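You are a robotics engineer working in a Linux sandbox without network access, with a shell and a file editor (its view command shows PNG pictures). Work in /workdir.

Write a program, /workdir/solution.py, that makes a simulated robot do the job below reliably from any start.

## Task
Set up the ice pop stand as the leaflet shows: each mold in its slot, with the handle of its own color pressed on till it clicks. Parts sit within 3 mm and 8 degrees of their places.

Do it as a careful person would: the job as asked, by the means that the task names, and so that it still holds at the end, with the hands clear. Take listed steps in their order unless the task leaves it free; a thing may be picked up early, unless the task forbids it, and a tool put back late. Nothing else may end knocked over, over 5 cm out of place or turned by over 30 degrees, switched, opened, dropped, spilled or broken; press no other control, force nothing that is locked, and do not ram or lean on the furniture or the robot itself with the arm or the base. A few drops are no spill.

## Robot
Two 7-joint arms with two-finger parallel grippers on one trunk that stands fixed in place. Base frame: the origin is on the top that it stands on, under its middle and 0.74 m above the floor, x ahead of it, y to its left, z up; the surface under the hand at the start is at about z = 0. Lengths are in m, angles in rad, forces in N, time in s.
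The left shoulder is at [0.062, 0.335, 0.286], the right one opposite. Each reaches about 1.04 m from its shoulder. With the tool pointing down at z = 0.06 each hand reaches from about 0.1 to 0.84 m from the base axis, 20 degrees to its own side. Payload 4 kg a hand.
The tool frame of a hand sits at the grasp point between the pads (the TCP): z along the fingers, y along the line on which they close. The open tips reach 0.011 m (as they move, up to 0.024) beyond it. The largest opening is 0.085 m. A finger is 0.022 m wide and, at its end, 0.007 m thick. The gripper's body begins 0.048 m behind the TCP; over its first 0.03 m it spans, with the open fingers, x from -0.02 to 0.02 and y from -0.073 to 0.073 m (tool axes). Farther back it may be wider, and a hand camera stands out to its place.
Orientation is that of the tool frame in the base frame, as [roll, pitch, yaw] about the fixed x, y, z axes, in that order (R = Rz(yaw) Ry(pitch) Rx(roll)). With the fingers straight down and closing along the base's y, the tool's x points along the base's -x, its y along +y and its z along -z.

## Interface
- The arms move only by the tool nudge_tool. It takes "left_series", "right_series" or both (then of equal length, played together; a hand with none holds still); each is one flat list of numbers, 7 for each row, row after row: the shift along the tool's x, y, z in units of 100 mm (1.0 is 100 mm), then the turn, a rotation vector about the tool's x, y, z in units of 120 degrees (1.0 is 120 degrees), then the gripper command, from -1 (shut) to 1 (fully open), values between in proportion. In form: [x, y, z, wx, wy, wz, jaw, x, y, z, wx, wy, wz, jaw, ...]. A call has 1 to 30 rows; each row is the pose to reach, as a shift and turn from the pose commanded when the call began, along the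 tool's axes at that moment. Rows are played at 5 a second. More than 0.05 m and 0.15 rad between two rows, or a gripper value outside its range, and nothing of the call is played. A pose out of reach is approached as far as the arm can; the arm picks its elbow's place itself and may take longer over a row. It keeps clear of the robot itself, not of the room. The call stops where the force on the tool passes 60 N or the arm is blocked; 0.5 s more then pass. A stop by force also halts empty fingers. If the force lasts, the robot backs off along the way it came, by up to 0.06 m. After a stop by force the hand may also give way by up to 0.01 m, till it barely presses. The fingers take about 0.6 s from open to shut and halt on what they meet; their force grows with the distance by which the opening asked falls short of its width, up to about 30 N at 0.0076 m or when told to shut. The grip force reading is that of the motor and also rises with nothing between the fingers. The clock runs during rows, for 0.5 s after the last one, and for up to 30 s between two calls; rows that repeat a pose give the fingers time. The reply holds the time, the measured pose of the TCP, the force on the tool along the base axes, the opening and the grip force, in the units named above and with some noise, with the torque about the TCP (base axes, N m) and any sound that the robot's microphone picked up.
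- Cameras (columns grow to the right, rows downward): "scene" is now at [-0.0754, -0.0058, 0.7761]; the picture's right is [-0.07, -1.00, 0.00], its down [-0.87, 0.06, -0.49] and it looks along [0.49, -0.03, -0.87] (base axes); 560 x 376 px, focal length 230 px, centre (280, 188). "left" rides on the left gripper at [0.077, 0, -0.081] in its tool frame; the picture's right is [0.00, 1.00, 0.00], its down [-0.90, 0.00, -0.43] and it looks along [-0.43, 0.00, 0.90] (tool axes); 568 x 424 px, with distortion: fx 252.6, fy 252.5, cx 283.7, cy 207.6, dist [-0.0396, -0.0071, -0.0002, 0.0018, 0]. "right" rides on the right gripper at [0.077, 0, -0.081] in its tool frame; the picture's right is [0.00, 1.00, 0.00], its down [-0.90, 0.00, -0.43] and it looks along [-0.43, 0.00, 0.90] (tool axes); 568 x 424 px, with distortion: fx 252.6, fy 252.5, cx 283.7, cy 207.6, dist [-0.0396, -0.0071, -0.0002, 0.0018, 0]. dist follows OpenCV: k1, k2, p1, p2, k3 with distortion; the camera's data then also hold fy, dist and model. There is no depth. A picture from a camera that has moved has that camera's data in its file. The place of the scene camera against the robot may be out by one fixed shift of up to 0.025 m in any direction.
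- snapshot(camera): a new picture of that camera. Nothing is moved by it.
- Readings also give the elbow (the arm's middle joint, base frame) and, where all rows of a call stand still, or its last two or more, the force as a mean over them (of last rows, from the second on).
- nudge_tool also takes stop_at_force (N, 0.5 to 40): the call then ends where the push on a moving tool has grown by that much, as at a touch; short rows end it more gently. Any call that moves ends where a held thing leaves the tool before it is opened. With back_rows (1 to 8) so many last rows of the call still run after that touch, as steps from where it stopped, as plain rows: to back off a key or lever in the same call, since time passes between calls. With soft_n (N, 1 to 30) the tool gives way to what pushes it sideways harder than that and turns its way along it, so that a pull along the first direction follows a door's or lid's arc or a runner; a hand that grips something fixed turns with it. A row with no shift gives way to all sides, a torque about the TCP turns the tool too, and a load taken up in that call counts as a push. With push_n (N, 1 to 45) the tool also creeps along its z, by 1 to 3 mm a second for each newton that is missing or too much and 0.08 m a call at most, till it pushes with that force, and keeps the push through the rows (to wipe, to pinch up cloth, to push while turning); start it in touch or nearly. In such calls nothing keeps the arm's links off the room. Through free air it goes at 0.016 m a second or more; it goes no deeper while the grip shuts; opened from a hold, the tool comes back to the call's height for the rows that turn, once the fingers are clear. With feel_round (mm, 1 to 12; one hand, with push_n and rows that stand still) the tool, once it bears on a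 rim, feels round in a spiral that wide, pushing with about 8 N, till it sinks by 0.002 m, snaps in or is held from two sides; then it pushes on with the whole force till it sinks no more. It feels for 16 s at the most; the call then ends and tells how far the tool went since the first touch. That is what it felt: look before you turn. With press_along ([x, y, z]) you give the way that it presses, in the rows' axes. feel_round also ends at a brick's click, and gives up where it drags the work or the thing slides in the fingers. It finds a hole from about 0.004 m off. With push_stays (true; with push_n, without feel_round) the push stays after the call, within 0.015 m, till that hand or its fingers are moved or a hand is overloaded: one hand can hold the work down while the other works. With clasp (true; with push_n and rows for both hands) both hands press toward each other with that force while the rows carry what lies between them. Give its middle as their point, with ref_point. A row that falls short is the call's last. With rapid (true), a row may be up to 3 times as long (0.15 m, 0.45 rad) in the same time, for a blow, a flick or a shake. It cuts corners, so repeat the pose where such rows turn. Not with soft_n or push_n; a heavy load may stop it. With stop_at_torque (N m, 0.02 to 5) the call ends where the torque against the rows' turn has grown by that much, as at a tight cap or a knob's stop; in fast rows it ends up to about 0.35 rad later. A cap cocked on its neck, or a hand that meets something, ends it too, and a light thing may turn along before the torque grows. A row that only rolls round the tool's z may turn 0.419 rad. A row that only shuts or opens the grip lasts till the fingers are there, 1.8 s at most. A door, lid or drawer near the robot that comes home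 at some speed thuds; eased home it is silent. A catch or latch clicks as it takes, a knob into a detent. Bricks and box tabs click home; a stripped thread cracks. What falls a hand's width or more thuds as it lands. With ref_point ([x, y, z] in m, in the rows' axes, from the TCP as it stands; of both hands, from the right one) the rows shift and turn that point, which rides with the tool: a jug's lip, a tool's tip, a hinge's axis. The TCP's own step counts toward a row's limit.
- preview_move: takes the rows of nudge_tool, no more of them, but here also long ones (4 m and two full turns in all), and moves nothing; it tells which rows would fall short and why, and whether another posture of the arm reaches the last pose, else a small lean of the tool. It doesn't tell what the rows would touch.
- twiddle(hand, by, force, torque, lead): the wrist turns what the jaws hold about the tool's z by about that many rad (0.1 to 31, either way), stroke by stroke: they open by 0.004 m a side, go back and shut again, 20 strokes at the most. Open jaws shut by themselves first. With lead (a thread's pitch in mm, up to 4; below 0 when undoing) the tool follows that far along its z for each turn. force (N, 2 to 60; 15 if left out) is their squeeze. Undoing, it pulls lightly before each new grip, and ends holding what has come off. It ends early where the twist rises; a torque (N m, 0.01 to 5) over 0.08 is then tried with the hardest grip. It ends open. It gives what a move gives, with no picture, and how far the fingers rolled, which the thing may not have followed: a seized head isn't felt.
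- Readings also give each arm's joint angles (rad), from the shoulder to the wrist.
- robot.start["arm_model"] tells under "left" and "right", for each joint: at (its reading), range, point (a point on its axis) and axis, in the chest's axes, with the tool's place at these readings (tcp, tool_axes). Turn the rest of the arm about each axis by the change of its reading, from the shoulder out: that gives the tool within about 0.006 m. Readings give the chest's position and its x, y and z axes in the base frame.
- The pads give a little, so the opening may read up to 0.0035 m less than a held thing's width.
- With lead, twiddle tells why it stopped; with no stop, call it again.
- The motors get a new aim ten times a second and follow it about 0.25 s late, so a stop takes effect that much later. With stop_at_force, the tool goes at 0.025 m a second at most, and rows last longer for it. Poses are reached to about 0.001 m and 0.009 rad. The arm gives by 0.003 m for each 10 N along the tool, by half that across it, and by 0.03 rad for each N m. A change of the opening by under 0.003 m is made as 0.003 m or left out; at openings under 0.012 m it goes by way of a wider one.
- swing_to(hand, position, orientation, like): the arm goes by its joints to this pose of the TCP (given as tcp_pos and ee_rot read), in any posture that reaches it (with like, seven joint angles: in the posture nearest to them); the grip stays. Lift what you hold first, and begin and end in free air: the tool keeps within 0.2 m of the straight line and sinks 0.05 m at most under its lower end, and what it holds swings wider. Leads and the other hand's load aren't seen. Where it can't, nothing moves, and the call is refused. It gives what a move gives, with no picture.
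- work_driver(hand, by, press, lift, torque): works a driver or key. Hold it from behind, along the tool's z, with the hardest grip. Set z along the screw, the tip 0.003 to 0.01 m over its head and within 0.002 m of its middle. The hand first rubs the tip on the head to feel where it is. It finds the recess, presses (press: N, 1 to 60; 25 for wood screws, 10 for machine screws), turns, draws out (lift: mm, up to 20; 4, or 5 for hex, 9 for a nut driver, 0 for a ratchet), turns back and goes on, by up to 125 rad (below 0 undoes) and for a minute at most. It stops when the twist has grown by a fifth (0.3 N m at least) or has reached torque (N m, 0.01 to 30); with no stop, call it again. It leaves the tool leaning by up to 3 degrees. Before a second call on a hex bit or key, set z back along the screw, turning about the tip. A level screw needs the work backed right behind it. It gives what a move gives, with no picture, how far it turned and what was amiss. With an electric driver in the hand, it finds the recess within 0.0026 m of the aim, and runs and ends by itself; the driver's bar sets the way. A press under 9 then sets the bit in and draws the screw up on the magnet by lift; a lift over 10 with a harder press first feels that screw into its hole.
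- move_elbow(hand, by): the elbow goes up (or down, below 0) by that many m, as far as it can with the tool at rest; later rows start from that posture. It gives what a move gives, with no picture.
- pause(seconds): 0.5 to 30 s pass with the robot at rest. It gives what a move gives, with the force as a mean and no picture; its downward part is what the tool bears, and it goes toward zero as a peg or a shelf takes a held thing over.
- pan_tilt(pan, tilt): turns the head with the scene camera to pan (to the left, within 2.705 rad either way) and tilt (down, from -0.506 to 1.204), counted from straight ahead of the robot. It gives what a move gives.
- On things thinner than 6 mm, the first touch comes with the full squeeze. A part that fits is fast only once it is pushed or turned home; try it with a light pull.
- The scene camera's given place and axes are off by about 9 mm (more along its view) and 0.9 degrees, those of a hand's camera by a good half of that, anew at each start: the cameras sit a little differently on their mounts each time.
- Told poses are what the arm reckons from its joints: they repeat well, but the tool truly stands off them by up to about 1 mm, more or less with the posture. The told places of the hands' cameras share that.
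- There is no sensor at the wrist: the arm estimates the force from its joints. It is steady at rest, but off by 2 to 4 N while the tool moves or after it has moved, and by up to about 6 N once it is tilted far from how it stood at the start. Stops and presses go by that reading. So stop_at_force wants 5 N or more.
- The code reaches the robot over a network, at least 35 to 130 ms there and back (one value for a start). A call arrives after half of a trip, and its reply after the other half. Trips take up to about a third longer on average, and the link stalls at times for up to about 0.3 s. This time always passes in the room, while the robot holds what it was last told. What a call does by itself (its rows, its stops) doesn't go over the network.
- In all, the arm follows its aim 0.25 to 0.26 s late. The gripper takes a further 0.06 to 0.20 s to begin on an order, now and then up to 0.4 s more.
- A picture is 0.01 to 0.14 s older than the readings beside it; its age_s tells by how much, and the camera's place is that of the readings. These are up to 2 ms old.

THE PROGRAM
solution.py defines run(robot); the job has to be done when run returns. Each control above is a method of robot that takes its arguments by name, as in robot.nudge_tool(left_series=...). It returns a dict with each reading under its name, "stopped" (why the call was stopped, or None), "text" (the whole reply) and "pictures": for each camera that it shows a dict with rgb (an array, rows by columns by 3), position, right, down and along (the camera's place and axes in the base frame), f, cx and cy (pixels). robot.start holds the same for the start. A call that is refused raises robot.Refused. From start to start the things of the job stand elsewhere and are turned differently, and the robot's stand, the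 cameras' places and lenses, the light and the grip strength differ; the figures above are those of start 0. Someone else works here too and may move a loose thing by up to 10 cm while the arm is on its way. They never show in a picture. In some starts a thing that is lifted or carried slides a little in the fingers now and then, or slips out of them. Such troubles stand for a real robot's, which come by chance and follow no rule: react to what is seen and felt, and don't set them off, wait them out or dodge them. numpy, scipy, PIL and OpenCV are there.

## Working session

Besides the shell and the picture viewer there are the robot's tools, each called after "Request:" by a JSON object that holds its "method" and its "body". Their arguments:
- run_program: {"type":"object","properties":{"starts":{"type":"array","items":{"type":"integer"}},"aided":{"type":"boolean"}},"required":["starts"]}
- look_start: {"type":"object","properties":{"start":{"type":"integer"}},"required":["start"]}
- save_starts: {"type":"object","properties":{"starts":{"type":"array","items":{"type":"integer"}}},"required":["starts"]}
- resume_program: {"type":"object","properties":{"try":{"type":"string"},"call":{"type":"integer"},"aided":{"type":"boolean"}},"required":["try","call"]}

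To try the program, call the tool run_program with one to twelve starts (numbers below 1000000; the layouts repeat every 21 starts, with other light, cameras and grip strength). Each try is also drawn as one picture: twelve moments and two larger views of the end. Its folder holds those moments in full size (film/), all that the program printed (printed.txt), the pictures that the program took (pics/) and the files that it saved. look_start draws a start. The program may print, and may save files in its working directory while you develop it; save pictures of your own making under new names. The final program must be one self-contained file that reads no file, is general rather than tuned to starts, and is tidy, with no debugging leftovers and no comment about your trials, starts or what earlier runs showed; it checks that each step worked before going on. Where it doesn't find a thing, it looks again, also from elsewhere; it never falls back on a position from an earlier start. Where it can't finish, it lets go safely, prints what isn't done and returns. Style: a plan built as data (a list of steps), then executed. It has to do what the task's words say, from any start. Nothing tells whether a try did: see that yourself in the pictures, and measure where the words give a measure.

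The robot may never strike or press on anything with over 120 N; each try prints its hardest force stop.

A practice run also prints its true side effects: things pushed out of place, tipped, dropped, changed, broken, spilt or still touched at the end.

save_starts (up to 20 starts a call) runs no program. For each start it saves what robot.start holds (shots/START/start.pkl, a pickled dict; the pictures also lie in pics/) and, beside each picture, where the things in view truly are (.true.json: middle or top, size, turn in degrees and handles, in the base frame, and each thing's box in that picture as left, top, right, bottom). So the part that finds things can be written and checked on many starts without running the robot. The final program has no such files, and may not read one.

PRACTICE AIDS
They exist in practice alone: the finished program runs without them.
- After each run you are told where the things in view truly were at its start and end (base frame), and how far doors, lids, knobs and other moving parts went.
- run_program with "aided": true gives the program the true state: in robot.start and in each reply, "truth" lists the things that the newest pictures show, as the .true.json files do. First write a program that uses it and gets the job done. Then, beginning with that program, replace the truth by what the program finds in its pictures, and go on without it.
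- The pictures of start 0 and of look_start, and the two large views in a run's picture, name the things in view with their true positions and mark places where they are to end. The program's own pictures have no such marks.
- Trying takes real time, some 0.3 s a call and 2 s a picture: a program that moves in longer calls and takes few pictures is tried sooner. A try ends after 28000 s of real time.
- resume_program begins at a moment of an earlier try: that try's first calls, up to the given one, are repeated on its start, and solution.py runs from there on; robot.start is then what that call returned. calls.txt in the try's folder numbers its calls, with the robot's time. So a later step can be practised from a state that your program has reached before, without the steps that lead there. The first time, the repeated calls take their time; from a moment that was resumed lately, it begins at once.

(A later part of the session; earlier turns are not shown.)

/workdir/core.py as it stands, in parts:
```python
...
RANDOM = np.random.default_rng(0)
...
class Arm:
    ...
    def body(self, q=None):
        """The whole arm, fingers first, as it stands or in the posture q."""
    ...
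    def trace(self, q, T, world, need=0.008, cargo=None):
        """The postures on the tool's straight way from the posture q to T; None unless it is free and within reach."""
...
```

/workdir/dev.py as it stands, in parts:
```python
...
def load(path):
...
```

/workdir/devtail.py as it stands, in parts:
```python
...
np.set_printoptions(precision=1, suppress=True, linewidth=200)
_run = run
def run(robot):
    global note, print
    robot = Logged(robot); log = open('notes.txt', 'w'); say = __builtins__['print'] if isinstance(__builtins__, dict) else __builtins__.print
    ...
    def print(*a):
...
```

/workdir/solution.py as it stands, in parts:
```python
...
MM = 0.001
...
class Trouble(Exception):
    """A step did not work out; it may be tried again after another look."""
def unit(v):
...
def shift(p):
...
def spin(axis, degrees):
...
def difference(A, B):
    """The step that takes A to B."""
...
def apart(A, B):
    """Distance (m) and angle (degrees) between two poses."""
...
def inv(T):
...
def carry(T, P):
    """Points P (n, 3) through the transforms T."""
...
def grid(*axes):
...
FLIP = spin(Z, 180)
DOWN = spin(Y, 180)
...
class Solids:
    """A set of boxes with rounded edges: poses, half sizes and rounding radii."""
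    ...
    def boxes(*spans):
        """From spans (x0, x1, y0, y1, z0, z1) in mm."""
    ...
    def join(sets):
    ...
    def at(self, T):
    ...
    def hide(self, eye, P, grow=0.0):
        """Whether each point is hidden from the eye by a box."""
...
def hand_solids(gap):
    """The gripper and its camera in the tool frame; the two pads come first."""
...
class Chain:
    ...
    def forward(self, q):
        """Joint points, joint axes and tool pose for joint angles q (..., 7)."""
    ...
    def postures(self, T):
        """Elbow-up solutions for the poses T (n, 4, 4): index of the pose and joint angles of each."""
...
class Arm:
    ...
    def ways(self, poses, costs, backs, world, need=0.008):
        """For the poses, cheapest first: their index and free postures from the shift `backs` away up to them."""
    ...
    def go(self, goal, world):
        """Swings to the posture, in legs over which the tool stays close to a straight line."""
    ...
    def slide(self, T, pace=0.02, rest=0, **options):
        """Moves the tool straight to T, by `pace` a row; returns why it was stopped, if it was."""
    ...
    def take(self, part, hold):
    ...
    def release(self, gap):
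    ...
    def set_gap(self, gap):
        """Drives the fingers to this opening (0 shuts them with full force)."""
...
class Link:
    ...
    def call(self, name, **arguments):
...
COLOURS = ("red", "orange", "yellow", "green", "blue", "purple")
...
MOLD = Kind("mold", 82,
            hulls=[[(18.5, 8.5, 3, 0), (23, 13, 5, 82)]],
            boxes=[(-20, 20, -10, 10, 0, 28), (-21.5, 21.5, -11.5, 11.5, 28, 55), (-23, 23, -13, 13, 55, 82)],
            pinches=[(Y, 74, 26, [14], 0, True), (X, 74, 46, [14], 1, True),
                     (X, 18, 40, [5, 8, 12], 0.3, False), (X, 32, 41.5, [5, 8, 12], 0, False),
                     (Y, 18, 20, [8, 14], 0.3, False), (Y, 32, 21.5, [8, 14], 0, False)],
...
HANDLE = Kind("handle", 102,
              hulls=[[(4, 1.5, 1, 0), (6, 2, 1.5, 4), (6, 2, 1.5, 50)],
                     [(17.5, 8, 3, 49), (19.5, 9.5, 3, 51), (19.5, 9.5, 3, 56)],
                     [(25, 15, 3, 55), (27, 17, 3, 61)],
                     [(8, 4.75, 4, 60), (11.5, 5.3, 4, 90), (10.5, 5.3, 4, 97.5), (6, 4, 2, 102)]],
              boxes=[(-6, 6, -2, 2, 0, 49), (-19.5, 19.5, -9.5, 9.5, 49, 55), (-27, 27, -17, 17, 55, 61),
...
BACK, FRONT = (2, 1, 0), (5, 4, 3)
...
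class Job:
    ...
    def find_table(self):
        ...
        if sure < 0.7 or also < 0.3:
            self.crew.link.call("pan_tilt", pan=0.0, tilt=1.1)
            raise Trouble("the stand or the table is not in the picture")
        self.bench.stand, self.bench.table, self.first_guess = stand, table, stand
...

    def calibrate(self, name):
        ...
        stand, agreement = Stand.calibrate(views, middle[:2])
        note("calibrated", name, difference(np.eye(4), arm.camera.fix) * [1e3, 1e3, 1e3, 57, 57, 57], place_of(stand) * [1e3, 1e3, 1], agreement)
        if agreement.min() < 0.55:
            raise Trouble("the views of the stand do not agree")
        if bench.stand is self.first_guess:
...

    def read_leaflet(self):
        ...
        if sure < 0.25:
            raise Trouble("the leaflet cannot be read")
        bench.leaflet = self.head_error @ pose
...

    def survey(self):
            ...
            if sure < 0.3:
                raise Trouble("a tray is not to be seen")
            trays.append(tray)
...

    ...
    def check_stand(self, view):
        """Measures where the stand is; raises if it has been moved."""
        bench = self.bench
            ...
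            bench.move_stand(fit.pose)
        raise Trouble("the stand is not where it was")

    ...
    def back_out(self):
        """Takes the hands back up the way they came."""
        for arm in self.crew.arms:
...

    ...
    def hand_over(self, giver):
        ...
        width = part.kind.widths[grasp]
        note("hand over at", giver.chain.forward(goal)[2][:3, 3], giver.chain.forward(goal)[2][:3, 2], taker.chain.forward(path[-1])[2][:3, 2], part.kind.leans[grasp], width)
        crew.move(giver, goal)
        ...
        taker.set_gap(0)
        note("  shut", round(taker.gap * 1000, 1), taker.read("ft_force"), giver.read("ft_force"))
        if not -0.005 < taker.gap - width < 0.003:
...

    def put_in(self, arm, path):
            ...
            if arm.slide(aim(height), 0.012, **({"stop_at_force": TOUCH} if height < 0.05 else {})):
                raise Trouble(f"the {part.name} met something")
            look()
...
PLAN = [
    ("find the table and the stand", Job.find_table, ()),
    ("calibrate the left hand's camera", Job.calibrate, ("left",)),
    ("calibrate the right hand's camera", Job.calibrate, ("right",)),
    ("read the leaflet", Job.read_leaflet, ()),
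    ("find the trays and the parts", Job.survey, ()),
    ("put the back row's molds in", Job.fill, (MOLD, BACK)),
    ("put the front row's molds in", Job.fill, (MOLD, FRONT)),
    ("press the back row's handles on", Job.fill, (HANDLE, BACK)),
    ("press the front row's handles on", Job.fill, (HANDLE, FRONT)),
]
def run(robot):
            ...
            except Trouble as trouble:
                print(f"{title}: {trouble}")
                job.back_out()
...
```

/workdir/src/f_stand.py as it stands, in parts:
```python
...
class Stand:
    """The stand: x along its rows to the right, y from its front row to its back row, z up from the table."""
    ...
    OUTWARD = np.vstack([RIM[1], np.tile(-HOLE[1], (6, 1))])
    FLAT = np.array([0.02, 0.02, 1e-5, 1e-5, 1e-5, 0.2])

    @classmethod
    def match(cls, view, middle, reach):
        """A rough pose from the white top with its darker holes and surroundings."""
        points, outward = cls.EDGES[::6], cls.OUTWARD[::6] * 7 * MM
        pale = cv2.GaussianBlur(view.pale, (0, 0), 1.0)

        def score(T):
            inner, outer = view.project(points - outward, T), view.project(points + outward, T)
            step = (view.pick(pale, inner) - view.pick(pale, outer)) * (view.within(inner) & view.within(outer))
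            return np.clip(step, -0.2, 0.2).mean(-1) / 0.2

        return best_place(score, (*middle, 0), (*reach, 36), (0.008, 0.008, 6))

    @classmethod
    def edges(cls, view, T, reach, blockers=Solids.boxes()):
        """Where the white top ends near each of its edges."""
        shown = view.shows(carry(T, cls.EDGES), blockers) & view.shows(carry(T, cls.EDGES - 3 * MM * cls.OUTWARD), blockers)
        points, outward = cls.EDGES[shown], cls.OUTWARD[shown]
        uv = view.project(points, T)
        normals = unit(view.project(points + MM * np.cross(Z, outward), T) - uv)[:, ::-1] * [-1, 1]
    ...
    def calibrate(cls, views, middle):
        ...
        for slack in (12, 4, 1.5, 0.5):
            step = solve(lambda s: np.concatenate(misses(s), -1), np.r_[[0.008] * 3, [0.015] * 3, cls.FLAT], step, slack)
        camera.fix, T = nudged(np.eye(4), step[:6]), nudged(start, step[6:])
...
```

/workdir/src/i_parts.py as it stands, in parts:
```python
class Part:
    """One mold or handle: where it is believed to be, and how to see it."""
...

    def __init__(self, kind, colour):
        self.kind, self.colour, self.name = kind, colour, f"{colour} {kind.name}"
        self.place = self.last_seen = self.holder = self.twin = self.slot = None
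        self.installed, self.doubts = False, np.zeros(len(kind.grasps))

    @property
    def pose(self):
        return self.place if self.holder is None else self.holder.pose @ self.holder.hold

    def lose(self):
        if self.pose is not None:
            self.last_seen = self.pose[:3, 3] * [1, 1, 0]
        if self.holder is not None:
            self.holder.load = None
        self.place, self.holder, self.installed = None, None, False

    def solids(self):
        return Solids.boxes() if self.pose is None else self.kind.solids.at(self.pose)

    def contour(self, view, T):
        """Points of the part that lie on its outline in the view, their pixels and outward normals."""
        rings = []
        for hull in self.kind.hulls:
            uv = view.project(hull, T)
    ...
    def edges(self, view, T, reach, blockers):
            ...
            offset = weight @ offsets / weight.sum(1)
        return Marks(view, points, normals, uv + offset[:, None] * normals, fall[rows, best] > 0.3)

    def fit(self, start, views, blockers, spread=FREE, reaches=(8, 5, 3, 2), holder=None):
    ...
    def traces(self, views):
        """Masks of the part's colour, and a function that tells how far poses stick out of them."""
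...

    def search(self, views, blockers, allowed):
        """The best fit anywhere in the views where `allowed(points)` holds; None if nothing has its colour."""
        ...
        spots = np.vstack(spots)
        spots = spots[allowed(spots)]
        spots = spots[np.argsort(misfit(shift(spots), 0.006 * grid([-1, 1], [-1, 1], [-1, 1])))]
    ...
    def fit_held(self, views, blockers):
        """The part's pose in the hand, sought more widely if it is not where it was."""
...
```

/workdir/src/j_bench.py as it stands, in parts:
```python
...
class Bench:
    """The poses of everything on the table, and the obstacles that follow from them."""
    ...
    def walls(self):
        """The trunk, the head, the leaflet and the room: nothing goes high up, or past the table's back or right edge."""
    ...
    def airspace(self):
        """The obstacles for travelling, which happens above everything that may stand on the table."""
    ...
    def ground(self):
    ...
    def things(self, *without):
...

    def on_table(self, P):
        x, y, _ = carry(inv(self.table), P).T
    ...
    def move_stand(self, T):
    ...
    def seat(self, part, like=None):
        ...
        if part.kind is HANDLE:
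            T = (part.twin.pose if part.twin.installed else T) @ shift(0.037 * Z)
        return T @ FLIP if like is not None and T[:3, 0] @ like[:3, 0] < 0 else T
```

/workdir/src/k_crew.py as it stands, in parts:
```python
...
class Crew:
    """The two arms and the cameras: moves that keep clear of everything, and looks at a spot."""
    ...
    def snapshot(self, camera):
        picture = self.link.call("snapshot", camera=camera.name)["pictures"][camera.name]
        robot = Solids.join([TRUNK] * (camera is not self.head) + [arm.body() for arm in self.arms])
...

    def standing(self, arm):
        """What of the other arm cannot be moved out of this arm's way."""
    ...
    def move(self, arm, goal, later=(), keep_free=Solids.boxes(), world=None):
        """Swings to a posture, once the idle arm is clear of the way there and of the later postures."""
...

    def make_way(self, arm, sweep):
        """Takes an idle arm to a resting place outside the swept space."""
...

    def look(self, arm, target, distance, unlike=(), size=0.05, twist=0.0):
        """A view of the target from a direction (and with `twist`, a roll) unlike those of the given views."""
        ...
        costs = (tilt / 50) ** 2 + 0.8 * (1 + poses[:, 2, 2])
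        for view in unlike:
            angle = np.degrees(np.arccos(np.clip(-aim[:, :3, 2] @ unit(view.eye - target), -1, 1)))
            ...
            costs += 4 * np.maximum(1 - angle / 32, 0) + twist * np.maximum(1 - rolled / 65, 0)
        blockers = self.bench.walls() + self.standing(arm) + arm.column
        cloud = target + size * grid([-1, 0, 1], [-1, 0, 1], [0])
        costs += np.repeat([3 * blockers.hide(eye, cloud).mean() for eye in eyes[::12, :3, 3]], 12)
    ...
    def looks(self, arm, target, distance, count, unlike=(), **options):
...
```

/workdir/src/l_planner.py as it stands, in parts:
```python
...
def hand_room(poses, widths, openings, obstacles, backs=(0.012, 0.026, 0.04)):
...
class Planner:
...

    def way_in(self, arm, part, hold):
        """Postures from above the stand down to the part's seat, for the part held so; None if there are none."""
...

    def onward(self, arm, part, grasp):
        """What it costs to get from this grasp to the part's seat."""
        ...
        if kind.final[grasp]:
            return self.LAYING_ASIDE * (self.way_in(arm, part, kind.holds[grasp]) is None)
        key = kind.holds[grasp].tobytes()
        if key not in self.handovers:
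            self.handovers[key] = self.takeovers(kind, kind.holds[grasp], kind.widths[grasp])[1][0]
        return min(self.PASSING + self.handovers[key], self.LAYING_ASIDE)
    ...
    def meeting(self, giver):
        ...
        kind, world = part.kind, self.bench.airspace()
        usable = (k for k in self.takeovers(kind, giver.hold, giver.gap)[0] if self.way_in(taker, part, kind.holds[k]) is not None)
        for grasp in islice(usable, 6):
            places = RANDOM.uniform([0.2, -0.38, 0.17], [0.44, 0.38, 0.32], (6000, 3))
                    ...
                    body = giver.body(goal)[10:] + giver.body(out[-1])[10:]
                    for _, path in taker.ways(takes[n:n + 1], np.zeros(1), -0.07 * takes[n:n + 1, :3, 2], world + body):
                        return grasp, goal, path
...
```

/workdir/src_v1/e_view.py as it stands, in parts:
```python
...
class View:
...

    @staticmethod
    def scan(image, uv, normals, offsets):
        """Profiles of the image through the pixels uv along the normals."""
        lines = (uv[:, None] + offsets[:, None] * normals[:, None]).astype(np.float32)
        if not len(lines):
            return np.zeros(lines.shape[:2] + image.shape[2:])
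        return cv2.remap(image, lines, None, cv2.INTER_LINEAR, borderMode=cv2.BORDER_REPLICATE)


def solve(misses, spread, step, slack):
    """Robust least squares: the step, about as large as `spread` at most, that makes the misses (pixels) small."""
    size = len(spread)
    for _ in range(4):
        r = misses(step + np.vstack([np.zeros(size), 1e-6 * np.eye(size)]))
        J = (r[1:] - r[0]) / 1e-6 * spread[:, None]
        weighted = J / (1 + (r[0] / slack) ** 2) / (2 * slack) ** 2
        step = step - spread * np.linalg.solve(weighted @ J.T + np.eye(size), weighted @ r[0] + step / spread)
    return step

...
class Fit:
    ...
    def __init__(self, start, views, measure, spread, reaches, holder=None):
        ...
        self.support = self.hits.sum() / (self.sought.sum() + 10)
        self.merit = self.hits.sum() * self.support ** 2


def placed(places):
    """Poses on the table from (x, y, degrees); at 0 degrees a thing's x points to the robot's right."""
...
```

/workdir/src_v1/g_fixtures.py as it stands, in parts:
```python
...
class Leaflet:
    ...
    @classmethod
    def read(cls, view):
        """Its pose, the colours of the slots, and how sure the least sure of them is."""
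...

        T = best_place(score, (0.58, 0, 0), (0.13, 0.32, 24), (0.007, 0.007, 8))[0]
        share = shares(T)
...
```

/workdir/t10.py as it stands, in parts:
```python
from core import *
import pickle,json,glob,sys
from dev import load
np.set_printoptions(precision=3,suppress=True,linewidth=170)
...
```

```bash
cd /workdir && python3 - <<'E'
def sub(path, old, new):
    s=open(path).read(); assert s.count(old)==1,(path,old,s.count(old)); open(path,'w').write(s.replace(old,new))
def between(path,a,b,new):
    s=open(path).read(); i=s.index(a); j=s.index(b,i) if b else len(s); open(path,'w').write(s[:i]+new+s[j:])
p='src/l_planner.py'
between(p,'    def way_in(','    def onward(','''    def fits_in(self, part, poses, width):
        """Whether the hand has room in these poses at the stand, also for letting go."""
        others = Solids.join([Stand.BODY.at(self.bench.stand)] + [p.solids() for p in self.bench.parts if p is not part])
        widths = np.full(len(poses), width)
        return (poses[:, 2, 2] < -0.68) & (hand_room(poses, widths, widths + 0.012, others) > MM)

    def way_in(self, arm, part, hold, width):
        """Postures from above the stand down to the part's seat, for the part held so; None if there are none."""
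        seat = self.bench.seat(part)
        poses = np.array([seat, seat @ FLIP]) @ inv(hold)
        poses = poses[self.fits_in(part, poses, width)]
        rise = np.tile(self.rise(carry(seat, part.kind.skin)) * Z, (2, 1))
        return next((path for _, path in arm.ways(poses, np.zeros(2), rise, self.world(arm))), None)

    def takeovers(self, part, hold, width):
        """The grasps fit for installing that the other hand has room for while the part is held so, and their costs."""
        kind = part.kind
        keep = np.flatnonzero(kind.final & (kind.openings - kind.widths > 0.008))
        rival = hand_solids(width + 0.012) + hand_solids(width)
        room = hand_room(hold @ kind.grasps[keep], kind.widths[keep], kind.openings[keep] + 0.005, rival)
        costs = 2 * kind.costs[keep] + squeeze_cost(room - 0.004)
        keep, costs = keep[costs < 10], costs[costs < 10]
        return keep[np.argsort(costs + part.doubts[keep])], costs.min(initial=np.inf)

''')
sub(p,'self.way_in(arm, part, kind.holds[grasp]) is None','self.way_in(arm, part, kind.holds[grasp], kind.widths[grasp]) is None')
sub(p,'self.takeovers(kind, kind.holds[grasp], kind.widths[grasp])[1][0]','self.takeovers(part, kind.holds[grasp], kind.widths[grasp])[1]')
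sub(p,'''        usable = (k for k in self.takeovers(kind, giver.hold, giver.gap)[0] if self.way_in(taker, part, kind.holds[k]) is not None)
        for grasp in islice(usable, 6):''','''        usable = (k for k in self.takeovers(part, giver.hold, giver.gap)[0]
                  if self.way_in(taker, part, kind.holds[k], kind.widths[k]) is not None)
        for grasp in islice(usable, 8):''')
sub(p,'''                    for _, path in taker.ways(takes[n:n + 1], np.zeros(1), -0.07 * takes[n:n + 1, :3, 2], world + body):''',
'''                    body.radius = 1.2 * body.radius
                    for _, path in taker.ways(takes[[n]], np.zeros(1), -0.07 * takes[[n], :3, 2], world + body, 0.004):''')
# ---- view
sub('src/e_view.py','''        self.merit = self.hits.sum() * self.support ** 2
''','''        self.merit = self.hits.sum() * self.support ** 2
        self.refuted = self.sought[-1] > 25 and self.hits[-1] < 0.3 * self.sought[-1]
        self.good = self.support > 0.5 and not self.refuted
''')
open('src/e_view.py','a').write('''

def white_edges(view, T, reach, points, outward, blockers=Solids.boxes()):
    """Where a flat white face ends near the points of its outline."""
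    shown = view.shows(carry(T, points), blockers) & view.shows(carry(T, points - 3 * MM * outward), blockers)
    points, outward = points[shown], outward[shown]
    uv, rows = view.project(points, T), np.arange(len(points))
    normals = unit(view.project(points + MM * np.cross(Z, outward), T) - uv)[:, ::-1] * [-1, 1]
    offsets = np.arange(-reach - 1, reach + 1.1, 0.25)
    profile = view.scan(view.pale, uv, normals, offsets)
    fall = profile[:, :-8] - profile[:, 8:]
    white = profile[:, :-8] > 0.75 * profile.max(1, keepdims=True)
    best = (np.minimum(fall, 0.3) * white + 0.1 * fall).argmax(1)
    peak = np.maximum(fall - 0.5 * fall[rows, best, None], 0) * (np.abs(np.arange(fall.shape[1]) - best[:, None]) < 7)
    offset = peak @ offsets[4:-4] / (peak.sum(1) + 1e-9)
    return Marks(view, points, normals, uv + offset[:, None] * normals, fall[rows, best] > 0.04)
''')
sub('src/e_view.py','''def placed(places):''','''FLAT = np.array([0.02, 0.02, 1e-5, 1e-5, 1e-5, 0.2])


def placed(places):''')
# ---- stand
p='src/f_stand.py'
sub(p,'    FLAT = np.array([0.02, 0.02, 1e-5, 1e-5, 1e-5, 0.2])\n','')
sub(p,'cls.FLAT','FLAT')
between(p,'    @classmethod\n    def match','    @classmethod\n    def calibrate','''    @classmethod
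    def match(cls, view, middle, reach, patches=()):
        """A rough pose from the white top with its darker holes, and from `patches` (colour, points) on it."""
        points, outward = cls.EDGES[::6], cls.OUTWARD[::6] * 7 * MM
        pale = cv2.GaussianBlur(view.pale, (0, 0), 1.0)

        def score(T):
            inner, outer = view.project(points - outward, T), view.project(points + outward, T)
            step = (view.pick(pale, inner) - view.pick(pale, outer)) * (view.within(inner) & view.within(outer))
            painted = sum(view.pick(view.paint[colour], view.project(P, T)).mean(-1) for colour, P in patches)
            return np.clip(step, -0.2, 0.2).mean(-1) / 0.2 + painted / 6

        return best_place(score, (*middle, 0), (*reach, 36), (0.008, 0.008, 6))

    @classmethod
    def edges(cls, view, T, reach, blockers=Solids.boxes()):
        return white_edges(view, T, reach, cls.EDGES, cls.OUTWARD, blockers)

''')
# ---- leaflet
p='src/g_fixtures.py'
sub(p,'''    def read(cls, view):''','''    def read(cls, view, middle):''')
between(p,'        T = best_place(score, (0.58',None,'''        T = best_place(score, (*middle, 0), (0.08, 0.18, 24), (0.007, 0.007, 8))[0]
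        share = shares(T)
        slots, colours = linear_sum_assignment(-share)
        return T, [COLOURS[k] for k in colours], share[slots, colours].min()

    @classmethod
    def align(cls, T, views, blockers):
        """Its pose from the edges of the card."""
        points, outward = outline(210, 142, 0, 8)
        points = points + 0.142 * Y
        edges = partial(white_edges, points=points[points[:, 1] < 0.15], outward=outward[points[:, 1] < 0.15], blockers=blockers)
        fit = Fit(T @ cls.FACE, views, edges, FLAT, (14, 10, 6, 4, 3))
        note("leaflet aligned", place_of(T) * [1e3, 1e3, 1], place_of(fit.pose @ inv(cls.FACE)) * [1e3, 1e3, 1], fit.hits, fit.sought)
        return fit.pose @ inv(cls.FACE) if fit.support > 0.35 else T
''')
# ---- parts
p='src/i_parts.py'
between(p,'    def __init__(self, kind, colour):','    def solids(self):','''    def __init__(self, kind, colour):
        self.kind, self.colour, self.name = kind, colour, f"{colour} {kind.name}"
        self.place = self.last_seen = self.holder = self.twin = self.slot = None
        self.installed = self.clicked = False
        self.doubts, self.alarms = np.zeros(len(kind.grasps)), 0

    @property
    def pose(self):
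        return self.place if self.holder is None else self.holder.pose @ self.holder.hold

    def lose(self):
        if self.pose is not None:
            self.last_seen = self.pose[:3, 3] * [1, 1, 0]
        if self.holder is not None:
            self.holder.load = None
        self.place, self.holder, self.installed = None, None, False

    def doubt(self, grasp):
        """Makes this grasp and those like it less attractive."""
        distance, angle = apart(self.kind.grasps, self.kind.grasps[grasp])
        self.doubts += 2.5 * ((distance < 0.012) & (angle < 20))

''')
sub(p,'''        return Marks(view, points, normals, uv + offset[:, None] * normals, fall[rows, best] > 0.3)
''','''        found = (fall[rows, best] > 0.3) & (reach > 2 or self.fills(view, T, blockers))
        return Marks(view, points, normals, uv + offset[:, None] * normals, found)

    def fills(self, view, T, blockers):
        """Whether the part's colour fills its outline, and is not just the blend at another thing's border."""
        core = carry(T, self.kind.core)
        painted = view.pick(view.paint[self.colour], view.project(core))[view.shows(core, blockers)] > 0.4
        return len(painted) < 4 or painted.mean() > 0.35
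''')
between(p,'    def search(self','        spots = spots[allowed(spots)]','''    @staticmethod
    def blobs(view, mask, area, heights):
        """Points at these heights on the rays through the mask's blobs, the largest blob first."""
        _, _, stats, middles = cv2.connectedComponentsWithStats(mask)
        areas = stats[1:, cv2.CC_STAT_AREA]
        rays = view.rays(middles[1:][np.argsort(-areas)[:(areas > area).sum()]])
        rays = rays[rays[:, 2] < -0.15]
        return np.vstack([view.eye + rays * (height - view.eye[2]) / rays[:, 2:] for height in heights])

    def glimpses(self, view):
        """Spots on the table at which a view from afar shows the part's colour."""
        return self.blobs(view, self.traces([view])[0][0], 15, [0.02])

    def search(self, views, blockers, allowed):
        """The best fit anywhere in the views where `allowed(points)` holds; None if nothing has its colour."""
        masks, misfit = self.traces(views)
        spots = np.vstack([self.blobs(view, mask, 60, np.arange(0.015, 0.15, 0.012)) for view, mask in zip(views, masks)])
''')
# ---- bench
p='src/j_bench.py'
sub(p,'''            T = (part.twin.pose if part.twin.installed else T) @ shift(0.037 * Z)
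        return T @ FLIP if like is not None and T[:3, 0] @ like[:3, 0] < 0 else T
''','''            T = T @ shift(0.037 * Z)
        return T @ FLIP if like is not None and T[:3, 0] @ like[:3, 0] < 0 else T

    def settle(self, part, pose):
        """Takes note of where a part was seen to rest, and of whether that is its seat."""
        distance, angle = apart(pose, self.seat(part, pose))
        if part.kind is MOLD:
            part.installed = distance < 0.005 and angle < 8
        else:
            part.installed = part.clicked and distance < 0.008 and angle < 12
        part.place = self.seat(part) if part.installed else pose
''')
# ---- crew
p='src/k_crew.py'
between(p,'    def look(self','        for view in unlike:','''    def look(self, arm, target, distance, unlike=(), size=0.05, twist=0.0, along=-Z):
        """A view of the target, about `along` but in a direction (with `twist`, a roll) unlike those of the given views."""
        tilt, around, roll = grid(np.arange(4, 80, 12), np.arange(0, 360, 30), np.arange(0, 360, 30)).T
        aim = shift(target) @ spin(Z, around) @ spin(Y, tilt) @ spin(Z, roll - around) @ DOWN
        eyes = aim @ shift(-distance * Z) @ spin(X, -8)
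        poses = eyes @ inv(arm.mount)
        costs = 2.7 * (1 - aim[:, :3, 2] @ along) + 0.8 * (1 + poses[:, 2, 2])
''')
sub(p,'''        blockers = self.bench.walls() + self.standing(arm) + arm.column
''','''        blockers = self.bench.walls() + arm.column + (arm.other.stump if arm.other.load is None else arm.other.body())
''')
sub(p,'''    def make_way(self, arm, sweep):''','''    def make_way(self, arm, sweep=Solids.boxes()):''')
E
cat > src/m_job.py <<'E'
# ---------------------------------------------------------------- keeping track of things

def note(*a): pass


class Scout:
    """Finds the things on the table, and keeps what is known of them up to date."""

    def __init__(self, crew):
        self.crew, self.bench = crew, crew.bench
        self.first_sight, self.readings = None, []

    def find_table(self):
        crew, bench = self.crew, self.bench
        view = crew.snapshot(crew.head)
        stand, sure = Stand.match(view, (0.33, 0), (0.16, 0.32))
        table, also = match_table(view)
        if sure < 0.7 or also < 0.3:
            crew.link.call("pan_tilt", pan=RANDOM.uniform(-0.15, 0.15), tilt=1.1)
            for arm in crew.arms:
                arm.slide(shift(np.clip(arm.chain.shoulder[1] - arm.pose[1, 3], -0.1, 0.1) * Y) @ arm.pose)
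            raise Trouble("the stand or the table is not in the picture")
        bench.stand, bench.table, self.first_sight = stand, table, stand
        crew.head.white = Stand.white([view], stand)

    def calibrate(self, name):
        """Learns where a hand's camera truly sits; the first such look also corrects the head's camera."""
        crew, bench, arm = self.crew, self.bench, getattr(self.crew, name)
        middle = bench.stand[:3, 3] + Stand.TOP * Z
        views = crew.looks(arm, middle, 0.22, 3, size=0.08, twist=-3)
        views += crew.looks(arm, middle, 0.22, 2, views, size=0.08, twist=3)
        stand, agreement = Stand.calibrate(views, middle[:2])
        note("calibrated", name, difference(np.eye(4), arm.camera.fix) * U, place_of(stand) * [1e3, 1e3, 1], agreement, arm.camera.white * 100)
        if agreement.min() < 0.55:
            raise Trouble("the views of the stand do not agree")
        if bench.stand is self.first_sight:
            error = stand[:3, 3] - bench.stand[:3, 3]
            bench.table, crew.head.fix = shift(error) @ bench.table, shift(error @ told_pose(crew.link.robot.start["pictures"]["scene"])[:3, :3])
        bench.stand = stand

    def read_leaflet(self):
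        """Reads which colour goes in which slot, with one hand's camera after the other."""
        crew, bench = self.crew, self.bench
        arm = crew.arms[1 - len(self.readings) % 2]
        panel = bench.table[:3, 3] + [0.17, -0.1, 0.07]
        self.readings.append(crew.look(arm, panel, 0.3, self.readings[-2:-1], along=unit(X - 0.7 * Z)))
        pose, colours, sure = Leaflet.read(self.readings[-1], bench.table[:2, 3] + [0.25, 0])
        note("leaflet", place_of(pose) * [1e3, 1e3, 1], colours, sure)
        if sure < (0.5 if len(self.readings) < 3 else 0.3):
            raise Trouble("the leaflet cannot be read")
        bench.leaflet = pose
        for part in bench.parts:
            part.slot = colours.index(part.colour)

    def survey(self):
        """Finds the trays beside the stand, and all parts."""
        crew, bench = self.crew, self.bench
        trays, all_views = [], []
        for arm, side in ((crew.right, -1), (crew.left, 1)):
            middle = bench.table[:3, 3] + [-0.02, side * 0.29, 0.03]
            views = crew.looks(arm, middle, 0.3, 3, size=0.1)
            tray, sure = match_tray(views, middle[:2])
            note("tray", place_of(tray) * [1e3, 1e3, 1], sure)
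            if sure < 0.3:
                raise Trouble("a tray is not to be seen")
            trays.append(tray)
            all_views += views
            bench.trays = [tray_solids(True).at(T) for T in trays]
            self.recognise(views)
        bench.leaflet = Leaflet.align(bench.leaflet, self.readings[-1:] + all_views, bench.things())
        self.find_lost()
        handles = [part.pose[:3, 3] for part in bench.parts if part.kind is HANDLE and part.pose is not None]
        with_posts = min(trays, key=lambda T: sum(np.linalg.norm(T[:3, 3] - spot) for spot in handles))
        bench.trays = [tray_solids(T is with_posts).at(T) for T in trays]

    def recognise(self, views):
        """Searches the views for the lost parts; where one is only glimpsed, that spot is remembered."""
        bench, glimpsed = self.bench, []
        for part in bench.lost():
            fit = part.search(views, bench.things(part), bench.on_table)
            if fit is None or not bench.on_table(fit.pose[None, :3, 3])[0]:
                continue
            note("search", part.name, fit.pose[:3, 3] * 1000, fit.pose[:3, 2], round(fit.support, 2), fit.hits)
            if fit.support > 0.6 and (fit.hits >= 20).sum() >= 2:
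                bench.settle(part, fit.pose)
            elif fit.support > 0.25:
                glimpsed.append((part, fit.pose[:3, 3]))
        for part, spot in glimpsed:
            if part.twin.solids().distance(spot) > 0.02:
                part.last_seen = spot * [1, 1, 0]

    def find_lost(self):
        """Looks for lost parts: where they were last seen, where the head sees their colour, then all over the table."""
        crew, bench = self.crew, self.bench
        if not bench.lost():
            return
        overview = crew.snapshot(crew.head)
        glimpses = {part: [spot for spot in part.glimpses(overview) if bench.on_table(spot[None])[0]
                           and not bench.walls().hide(overview.eye, spot[None])[0]][:2] for part in bench.lost()}
        sweep = carry(bench.table, np.r_[grid([-0.42, -0.21, 0, 0.21, 0.42], [-0.2, 0.08], [0]), grid([-0.38, 0.38], [0.26], [0])])
        visits = []
        while bench.lost() and len(visits) < 26:
            hints = [part.last_seen for part in bench.lost() if part.last_seen is not None]
            hints += [spot for part in bench.lost() for spot in glimpses[part]]
            hints += sorted(sweep, key=lambda spot: np.linalg.norm(spot - (hints + [spot])[0]))
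            fresh = ((spot, arm) for second in (0, 1) for spot in hints for arm in [crew.nearest(spot)[second]]
                     if not any(arm is other and np.linalg.norm((spot - seen)[:2]) < 0.05 for seen, other in visits))
            spot, arm = next(fresh, (None, None))
            if arm is None:
                return
            visits.append((spot, arm))
            note("looking at", spot * 1000, arm.name, [part.name for part in bench.lost()])
            with suppress(Trouble):
                self.recognise(crew.looks(arm, spot * [1, 1, 0] + 0.03 * Z, 0.25, 3, size=0.07))

    def check_around(self, target, views):
        """Brings the target and the loose parts near it up to date; raises if one is no longer where it was."""
        gone, middle = [], target.pose
        for part in self.bench.parts:
            if part.holder is None and part.pose is not None and not part.installed and apart(part.pose, middle)[0] < 0.2:
                fit = part.fit(part.pose, views, self.bench.things(part), Part.KNOWN)
                note("  around" if part is not target else "  target", part.name, difference(part.pose, fit.pose) * U, round(fit.support, 2), fit.sought)
                if fit.good:
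                    part.place = fit.pose
                elif part.alarms < 4 and fit.sought.sum() > 25 if part is target else part.alarms < 2 and fit.refuted:
                    part.alarms += 1
                    part.lose()
                    gone.append(part.name)
        if gone:
            raise Trouble(f"no longer in place: {', '.join(gone)}")

    def check_hold(self, arm, views):
        """Measures how the part lies in the hand; raises if the views show something else."""
        part = arm.load
        fit = part.fit_held(views, self.bench.things(part))
        note("  hold", part.name, difference(arm.hold, fit.pose) * U, round(fit.support, 2), fit.sought, round(arm.gap * 1000, 1))
        if fit.support > 0.45:
            arm.hold = fit.pose
        elif fit.sought.sum() > 30:
            raise Trouble(f"the {part.name} cannot be made out in the hand")

    def check_stand(self, views):
        """Measures where the stand is; raises if it has been moved."""
        bench = self.bench

        def fit_from(T, spread, reaches):
            blockers = Solids.join(part.solids().at(T @ inv(bench.stand)) if part.installed else part.solids() for part in bench.parts)
            return Fit(T, views, partial(Stand.edges, blockers=blockers), spread, reaches)

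        fit = fit_from(bench.stand, FLAT / 10, (6, 3, 2))
        note("  stand", difference(bench.stand, fit.pose) * U, round(fit.support, 2), fit.sought)
        if fit.support > 0.5:
            bench.move_stand(fit.pose)
        elif fit.sought.sum() > 40:
            patches = [(part.colour, carry(inv(bench.stand) @ part.pose, np.outer([0.02, 0.04], Z))) for part in bench.parts if part.installed]
            fit = fit_from(Stand.match(views[-1], bench.stand[:2, 3], (0.13, 0.13), patches)[0], FLAT, (12, 8, 5, 3, 2))
            if fit.support > 0.5:
                bench.move_stand(fit.pose)
            raise Trouble("the stand is not where it was")

    def check_seated(self, part, views):
        """Raises if the views show that the part is not in its seat."""
        bench = self.bench
        fit = part.fit(bench.seat(part), views, bench.things(part), Part.KNOWN)
        note("  seated", part.name, difference(bench.seat(part), fit.pose) * U, round(fit.support, 2), fit.sought)
        bench.settle(part, fit.pose if fit.good else bench.seat(part))
        if not part.installed or (fit.support < 0.3 and fit.sought.sum() > 30 and part.alarms < 4):
            part.alarms += 1
            part.lose()
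            raise Trouble(f"the {part.name} is not in its seat")


# ---------------------------------------------------------------- the job

class Job:
    """The steps of the job, and the handling of parts that they are made of."""

    TOUCH, PRESSES = 8, (20, 28, 36, 40)

    def __init__(self, robot):
        self.bench = Bench()
        self.crew = Crew(robot, self.bench)
        self.scout, self.planner = Scout(self.crew), Planner(self.crew)

    def back_out(self):
        """Takes the hands back up the way they came."""
        for arm in self.crew.arms:
            if arm.load is None and arm.jaw == -1:
                arm.release()
            while arm.way_back:
                arm.slide(arm.way_back.pop())

    def grip(self, arm, part, grasp, floor=Solids.boxes()):
        """The last stretch to a grasp, by touch; checks that the fingers have shut on the expected width."""
        kind = part.kind
        target, width = part.pose @ kind.grasps[grasp], kind.widths[grasp]
        hold = target @ kind.holds[grasp]
        target = shift(max(1.5 * MM - hand_room(target[None], width[None], kind.openings[[grasp]], floor, ())[0], 0) * Z) @ target
        part.doubt(grasp)
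        arm.slide(target @ NEAR)
        arm.way_back.append(arm.pose)
        arm.slide(target, 0.005, stop_at_force=self.TOUCH)
        note("  down", str(self.crew.link.stopped)[:18], difference(target, arm.pose) * U)
        if apart(arm.pose, target)[0] < 0.004:
            arm.set_gap(0)
            note("  shut", round(arm.gap * 1000, 1), round(width * 1000, 1), arm.read("ft_force"))
            if max(width - 0.005, MM) < arm.gap < width + 0.004:
                arm.take(part, inv(arm.pose) @ hold)
                arm.way_back = []
                return
            arm.set_gap(kind.openings[grasp])
        if part.holder is None:
            part.lose()
        raise Trouble(f"the fingers did not get hold of the {part.name}")

    def pick_up(self, part, pick):
        crew, kind, arm = self.crew, part.kind, pick.arm
        note("pick", part.name, arm.name, round(pick.cost, 1), "width", round(kind.widths[pick.grasp] * 1000), round(kind.openings[pick.grasp] * 1000), "at", kind.grasps[pick.grasp][:3, 3] * 1000, "tool z", (part.pose @ kind.grasps[pick.grasp])[:3, 2], part.pose[:3, 3] * 1000)
        arm.set_gap(kind.openings[pick.grasp])
        crew.move(arm, pick.postures[0], pick.postures[::2])
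        arm.way_back = [arm.pose]
        views = [crew.snapshot(arm.camera)]
        self.scout.check_around(part, views)
        arm.slide(part.pose @ kind.grasps[pick.grasp] @ NEAR)
        self.scout.check_around(part, views + [crew.snapshot(arm.camera)])
        self.grip(arm, part, pick.grasp, self.bench.ground())
        arm.way_back = [shift(lift) @ arm.pose for lift in pick.lifts[::-1]]
        arm.slide(arm.way_back[-1], 0.008)
        arm.slide(arm.way_back[0])
        arm.way_back = []
        self.scout.check_hold(arm, [crew.snapshot(arm.camera)])

    def hand_over(self, giver, grasp, goal, path):
        crew, part, taker = self.crew, giver.load, giver.other
        note("hand over at", giver.chain.forward(goal)[2][:3, 3] * 1000, giver.chain.forward(goal)[2][:3, 2], taker.chain.forward(path[-1])[2][:3, 2], part.kind.costs[grasp])

        def look():
            self.scout.check_hold(giver, [crew.snapshot(giver.camera), crew.snapshot(taker.camera)])
            if (grasp not in self.planner.takeovers(part, giver.hold, giver.gap)[0]
                    or taker.trace(taker.q, part.pose @ part.kind.grasps[grasp], self.bench.airspace()) is None):
                raise Trouble(f"the {part.name} has slid in the fingers")

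        crew.move(giver, goal)
        taker.set_gap(part.kind.openings[grasp] + 0.005)
        crew.move(taker, path[0])
        taker.way_back = [taker.pose]
        look()
        taker.slide(part.pose @ part.kind.grasps[grasp] @ NEAR @ shift(-0.005 * Z))
        look()
        self.grip(taker, part, grasp)
        giver.way_back = [giver.pose @ shift(-0.07 * Z)]
        giver.release()
        self.back_out()
        self.scout.check_hold(taker, [crew.snapshot(giver.camera), crew.snapshot(taker.camera)])

    def lay_aside(self, arm):
        """Puts the held part down on a free piece of the table."""
        part, path = arm.load, self.planner.resting_place(arm)
        if path is None:
            raise Trouble(f"there is no room to put the {part.name} down")
        note("lay aside", part.name, arm.chain.forward(path[-1])[2][:3, 3] * 1000)
        self.crew.move(arm, path[0], path[::2])
        arm.way_back = [arm.pose]
        arm.slide(arm.chain.forward(path[-1])[2], 0.005, stop_at_force=self.TOUCH)
        arm.release()
        part.lose()
        part.doubts[:] = 0
        arm.way_back.append(arm.pose @ NEAR)
        self.back_out()

    def put_in(self, arm, path):
        """Lowers the held part into its seat, correcting by sight on the way; a handle is pressed till it clicks."""
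        crew, bench, scout, part = self.crew, self.bench, self.scout, arm.load

        def aim(height):
            return shift(height * Z) @ bench.seat(part, part.pose) @ inv(arm.hold)

        def height():
            return (part.pose - bench.seat(part))[2, 3]

        def correct():
            view = crew.snapshot(arm.camera)
            scout.check_hold(arm, [view])
            scout.check_stand([view])
            if not self.planner.fits_in(part, aim(0)[None], arm.gap)[0] or arm.trace(arm.q, aim(0), self.planner.world(arm), 0) is None:
                raise Trouble(f"the {part.name} has slid in the fingers")
            arm.slide(aim(height()))
            return view

        crew.move(arm, path[0], path[::2])
        arm.way_back = [arm.pose]
        view = correct()
        if part.kind is HANDLE:
            scout.check_seated(part.twin, [view])
        arm.way_back.append(arm.pose)
        clicks = crew.link.clicks
        for pause in part.kind.pauses:
            if arm.slide(aim(pause), 0.005, stop_at_force=self.TOUCH):
                raise Trouble(f"the {part.name} met something")
            correct()
        arm.slide(aim(-0.005), 0.005, stop_at_force=self.TOUCH)
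        note("  seat", str(crew.link.stopped)[:18], difference(bench.seat(part, part.pose), part.pose) * U, arm.read("ft_force"))
        if height() > (0.006 if part.kind is MOLD else 0.012):
            raise Trouble(f"the {part.name} does not go in")
        if part.kind is HANDLE:
            for force in self.PRESSES:
                if crew.link.clicks == clicks:
                    arm.slide(shift(-0.016 * Z) @ arm.pose, 0.002, stop_at_force=force)
                    note("  press", force, str(crew.link.stopped)[:18], difference(bench.seat(part, part.pose), part.pose) * U, arm.read("ft_force"), crew.link.clicks - clicks)
            if crew.link.clicks == clicks:
                raise Trouble(f"the {part.name} did not click")
            part.clicked = True
        arm.release()
        arm.way_back = [shift((arm.way_back[-1] - arm.pose)[2, 3] * Z) @ arm.pose]
        self.back_out()
        scout.check_seated(part, [crew.snapshot(arm.camera)])

    def examine(self, arm):
        """A second opinion, from the other hand's camera, on how a part is held; if that fails it is put down."""
        crew = self.crew
        try:
            views = crew.looks(arm.other, arm.load.pose[:3, 3], 0.22, 2, size=0.02)
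            self.scout.check_hold(arm, [crew.snapshot(arm.camera), *views])
        except Trouble:
            if arm.load is not None:
                self.lay_aside(arm)

    def fetch(self, parts):
        """Picks up the first of the parts that is easy to reach; a neighbour that is in the way is laid aside."""
        self.scout.find_lost()
        picks = []
        for part in parts:
            pick = None if part.pose is None or part.installed else self.planner.pick(part)
            if pick is not None and pick.cost < 12:
                return self.pick_up(part, pick)
            picks.append((np.inf if pick is None else pick.cost, part, pick))
        cost, part, pick = min(picks, key=lambda option: option[0])
        for _, blocked, _ in picks if cost > 20 else ():
            for other in self.bench.neighbours(blocked):
                freed = self.planner.pick(blocked, other)
                away = self.planner.pick(other) if freed is not None and freed.cost < cost - 8 else None
                if away is not None:
                    self.pick_up(other, away)
                    return self.lay_aside(away.arm)
        if pick is not None:
            return self.pick_up(part, pick)
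        if not all(part.installed for part in parts):
            for part in parts:
                part.lose()
            raise Trouble("no part of this step can be picked up")

    def deliver(self, arm):
        """Takes the held part one stage on: into its seat, else to the other hand, else back to the table."""
        path = self.planner.way_in(arm, arm.load, arm.hold, arm.gap)
        if path is not None:
            return self.put_in(arm, path)
        meeting = self.planner.meeting(arm)
        return self.lay_aside(arm) if meeting is None else self.hand_over(arm, *meeting)

    def fill(self, kind, slots):
        """Installs the parts of one kind in these slots; a handle's mold comes first if it is missing."""
        parts = [part for slot in slots for part in self.bench.parts if part.kind is kind and part.slot == slot]
        for arm in self.crew.arms:
            if arm.load is not None:
                self.examine(arm)
        for _ in range(8 * len(parts)):
            waiting = [part for part in parts if not part.installed]
            waiting = [part.twin for part in waiting if kind is HANDLE and not part.twin.installed] or waiting
            arm = next((arm for arm in self.crew.arms if arm.load is not None), None)
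            if not waiting:
                return
            if arm is None:
                self.fetch(waiting)
            elif arm.load in waiting:
                self.deliver(arm)
            else:
                self.lay_aside(arm)
        raise Trouble("the parts do not get to their seats")

    def inspect(self):
        """Checks the finished stand from three sides, and makes good what is amiss."""
        self.fill(HANDLE, range(6))
        middle = self.bench.stand[:3, 3] + 0.08 * Z
        views = self.crew.looks(self.crew.arms[RANDOM.integers(2)], middle, 0.25, 3, size=0.08)
        self.scout.check_stand(views)
        for part in self.bench.parts:
            self.scout.check_seated(part, views)

    def withdraw(self):
        """Puts down whatever is still held, and takes the hands clear."""
        for arm in self.crew.arms:
            if arm.load is not None:
                self.lay_aside(arm)
        for arm in self.crew.arms if self.bench.table is not None else ():
            self.crew.make_way(arm)

    def attempt(self, title, action, tries):
        """Carries out one step, and tries again from a safe position after any trouble."""
        for _ in range(tries):
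            try:
                self.back_out()
                action()
                return True
            except Trouble as trouble:
                print(f"{title}: {trouble}")
        return False


def run(robot):
    job = Job(robot)
    scout, back_row, front_row = job.scout, (2, 1, 0), (5, 4, 3)
    plan = [
        ("find the table and the stand", scout.find_table, 4),
        ("calibrate the left hand's camera", partial(scout.calibrate, "left"), 4),
        ("calibrate the right hand's camera", partial(scout.calibrate, "right"), 4),
        ("read the leaflet", scout.read_leaflet, 6),
        ("find the trays and the parts", scout.survey, 3),
        ("put the back row's molds in", partial(job.fill, MOLD, back_row), 14),
        ("put the front row's molds in", partial(job.fill, MOLD, front_row), 14),
        ("press the back row's handles on", partial(job.fill, HANDLE, back_row), 16),
        ("press the front row's handles on", partial(job.fill, HANDLE, front_row), 16),
        ("check the finished stand", job.inspect, 6),
    ]
    while plan and job.attempt(*plan[0]):
        plan.pop(0)
    undone = [title for title, _, _ in plan]
    if not job.attempt("take the hands clear", job.withdraw, 4):
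        undone.append("take the hands clear")
    if undone:
        print("Not done:", "; ".join(undone))
        print("Not in place:", ", ".join(part.name for part in job.bench.parts if not part.installed) or "nothing")
E
python3 - <<'E'
def sub(path, old, new):
    s=open(path).read(); assert s.count(old)==1,(path,old,s.count(old)); open(path,'w').write(s.replace(old,new))
sub('/workdir/src/j_bench.py','''    def on_table(self, P):''','''    def lost(self):
        return [part for part in self.parts if part.pose is None]

    def neighbours(self, part):
        """The loose parts close to this one, nearest first."""
        loose = [p for p in self.parts if p is not part and p.pose is not None and not p.installed]
        distances = {p: apart(p.pose, part.pose)[0] for p in loose if part.pose is not None}
        return sorted((p for p in distances if distances[p] < 0.13), key=distances.get)

    def on_table(self, P):''')
sub('/workdir/src/k_crew.py','''    def standing(self, arm):''','''    def nearest(self, spot):
        return sorted(self.arms, key=lambda arm: np.linalg.norm(arm.chain.shoulder - spot))

    def standing(self, arm):''')
sub('/workdir/devtail.py','_run = run\n','_run = run\nU = np.array([1e3, 1e3, 1e3, 57.3, 57.3, 57.3])\n')
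sub('/workdir/t10.py','from core import *\n','from core import *\nBACK,FRONT=(2,1,0),(5,4,3)\n')
E
./mkdev.sh; python3 t9.py 9; python3 -m pyflakes solution.py 2>&1 | head
```

```text
9 y:l1w26t0 o:r1w26t0 r:l1w26t0 p:l1w26t0 b:r1w26t0 g:r1w26t0 y:l10w12t3H1.2 o:r7w54t4H0.0 r:r7w12t12H0.0 p:l1w11t0 b:l7w12t12H0.0 g:r7w12t3H0.0 17
python3.13: No module named pyflakes
```

```bash
cd /workdir && ls && wc -l src/*.py && cat build.sh mkdev.sh devtail.py
```

```text
__pycache__
build.sh
cal0.py
core.py
data.py
dev.py
devtail.py
fix0.pkl
geo2.py
handgeo.py
kin_check.py
lib0.py
mkdev.sh
pics
px.pkl
runs
shape0.py
sheet.py
shots
solution.py
src
src_v1
start0
t1.py
t10.py
t11.py
t12.py
t13.py
t2.py
t3.py
t4.py
t5.py
t6.py
t7.py
t8.py
t9.py
truths.pkl
v
vis0.py
   12 src/_head.py
   83 src/a_math.py
  103 src/b_shapes.py
   65 src/c_kin.py
  227 src/d_arm.py
  166 src/e_view.py
   58 src/f_stand.py
   79 src/g_fixtures.py
   28 src/h_colour.py
   53 src/h_kinds.py
  163 src/i_parts.py
   71 src/j_bench.py
   72 src/k_crew.py
  196 src/l_planner.py
  431 src/m_job.py
 1807 total
#!/bin/sh
cd /workdir
python3 - <<'PY'
import glob
parts=[open(f).read().strip('\n') for f in sorted(glob.glob('src/*.py'))]
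open('core.py','w').write('\n\n\n'.join(parts)+'\n')
PY
#!/bin/sh
# development solution: core + logging
cd /workdir; ./build.sh; cat core.py devtail.py > solution.py


import sys, time, traceback; sys.path.insert(0, '/workdir')
from dev import Logged
np.set_printoptions(precision=1, suppress=True, linewidth=200)
_run = run
U = np.array([1e3, 1e3, 1e3, 57.3, 57.3, 57.3])
def run(robot):
    global note, print
    robot = Logged(robot); log = open('notes.txt', 'w'); say = __builtins__['print'] if isinstance(__builtins__, dict) else __builtins__.print
    def note(*a):
        say(f'[{robot.n} {time.process_time():.0f}]', *a, file=log, flush=True)
    def print(*a):
        note('!!', *a); say(*a)
    try: _run(robot)
    except Exception: note(traceback.format_exc()); raise
```

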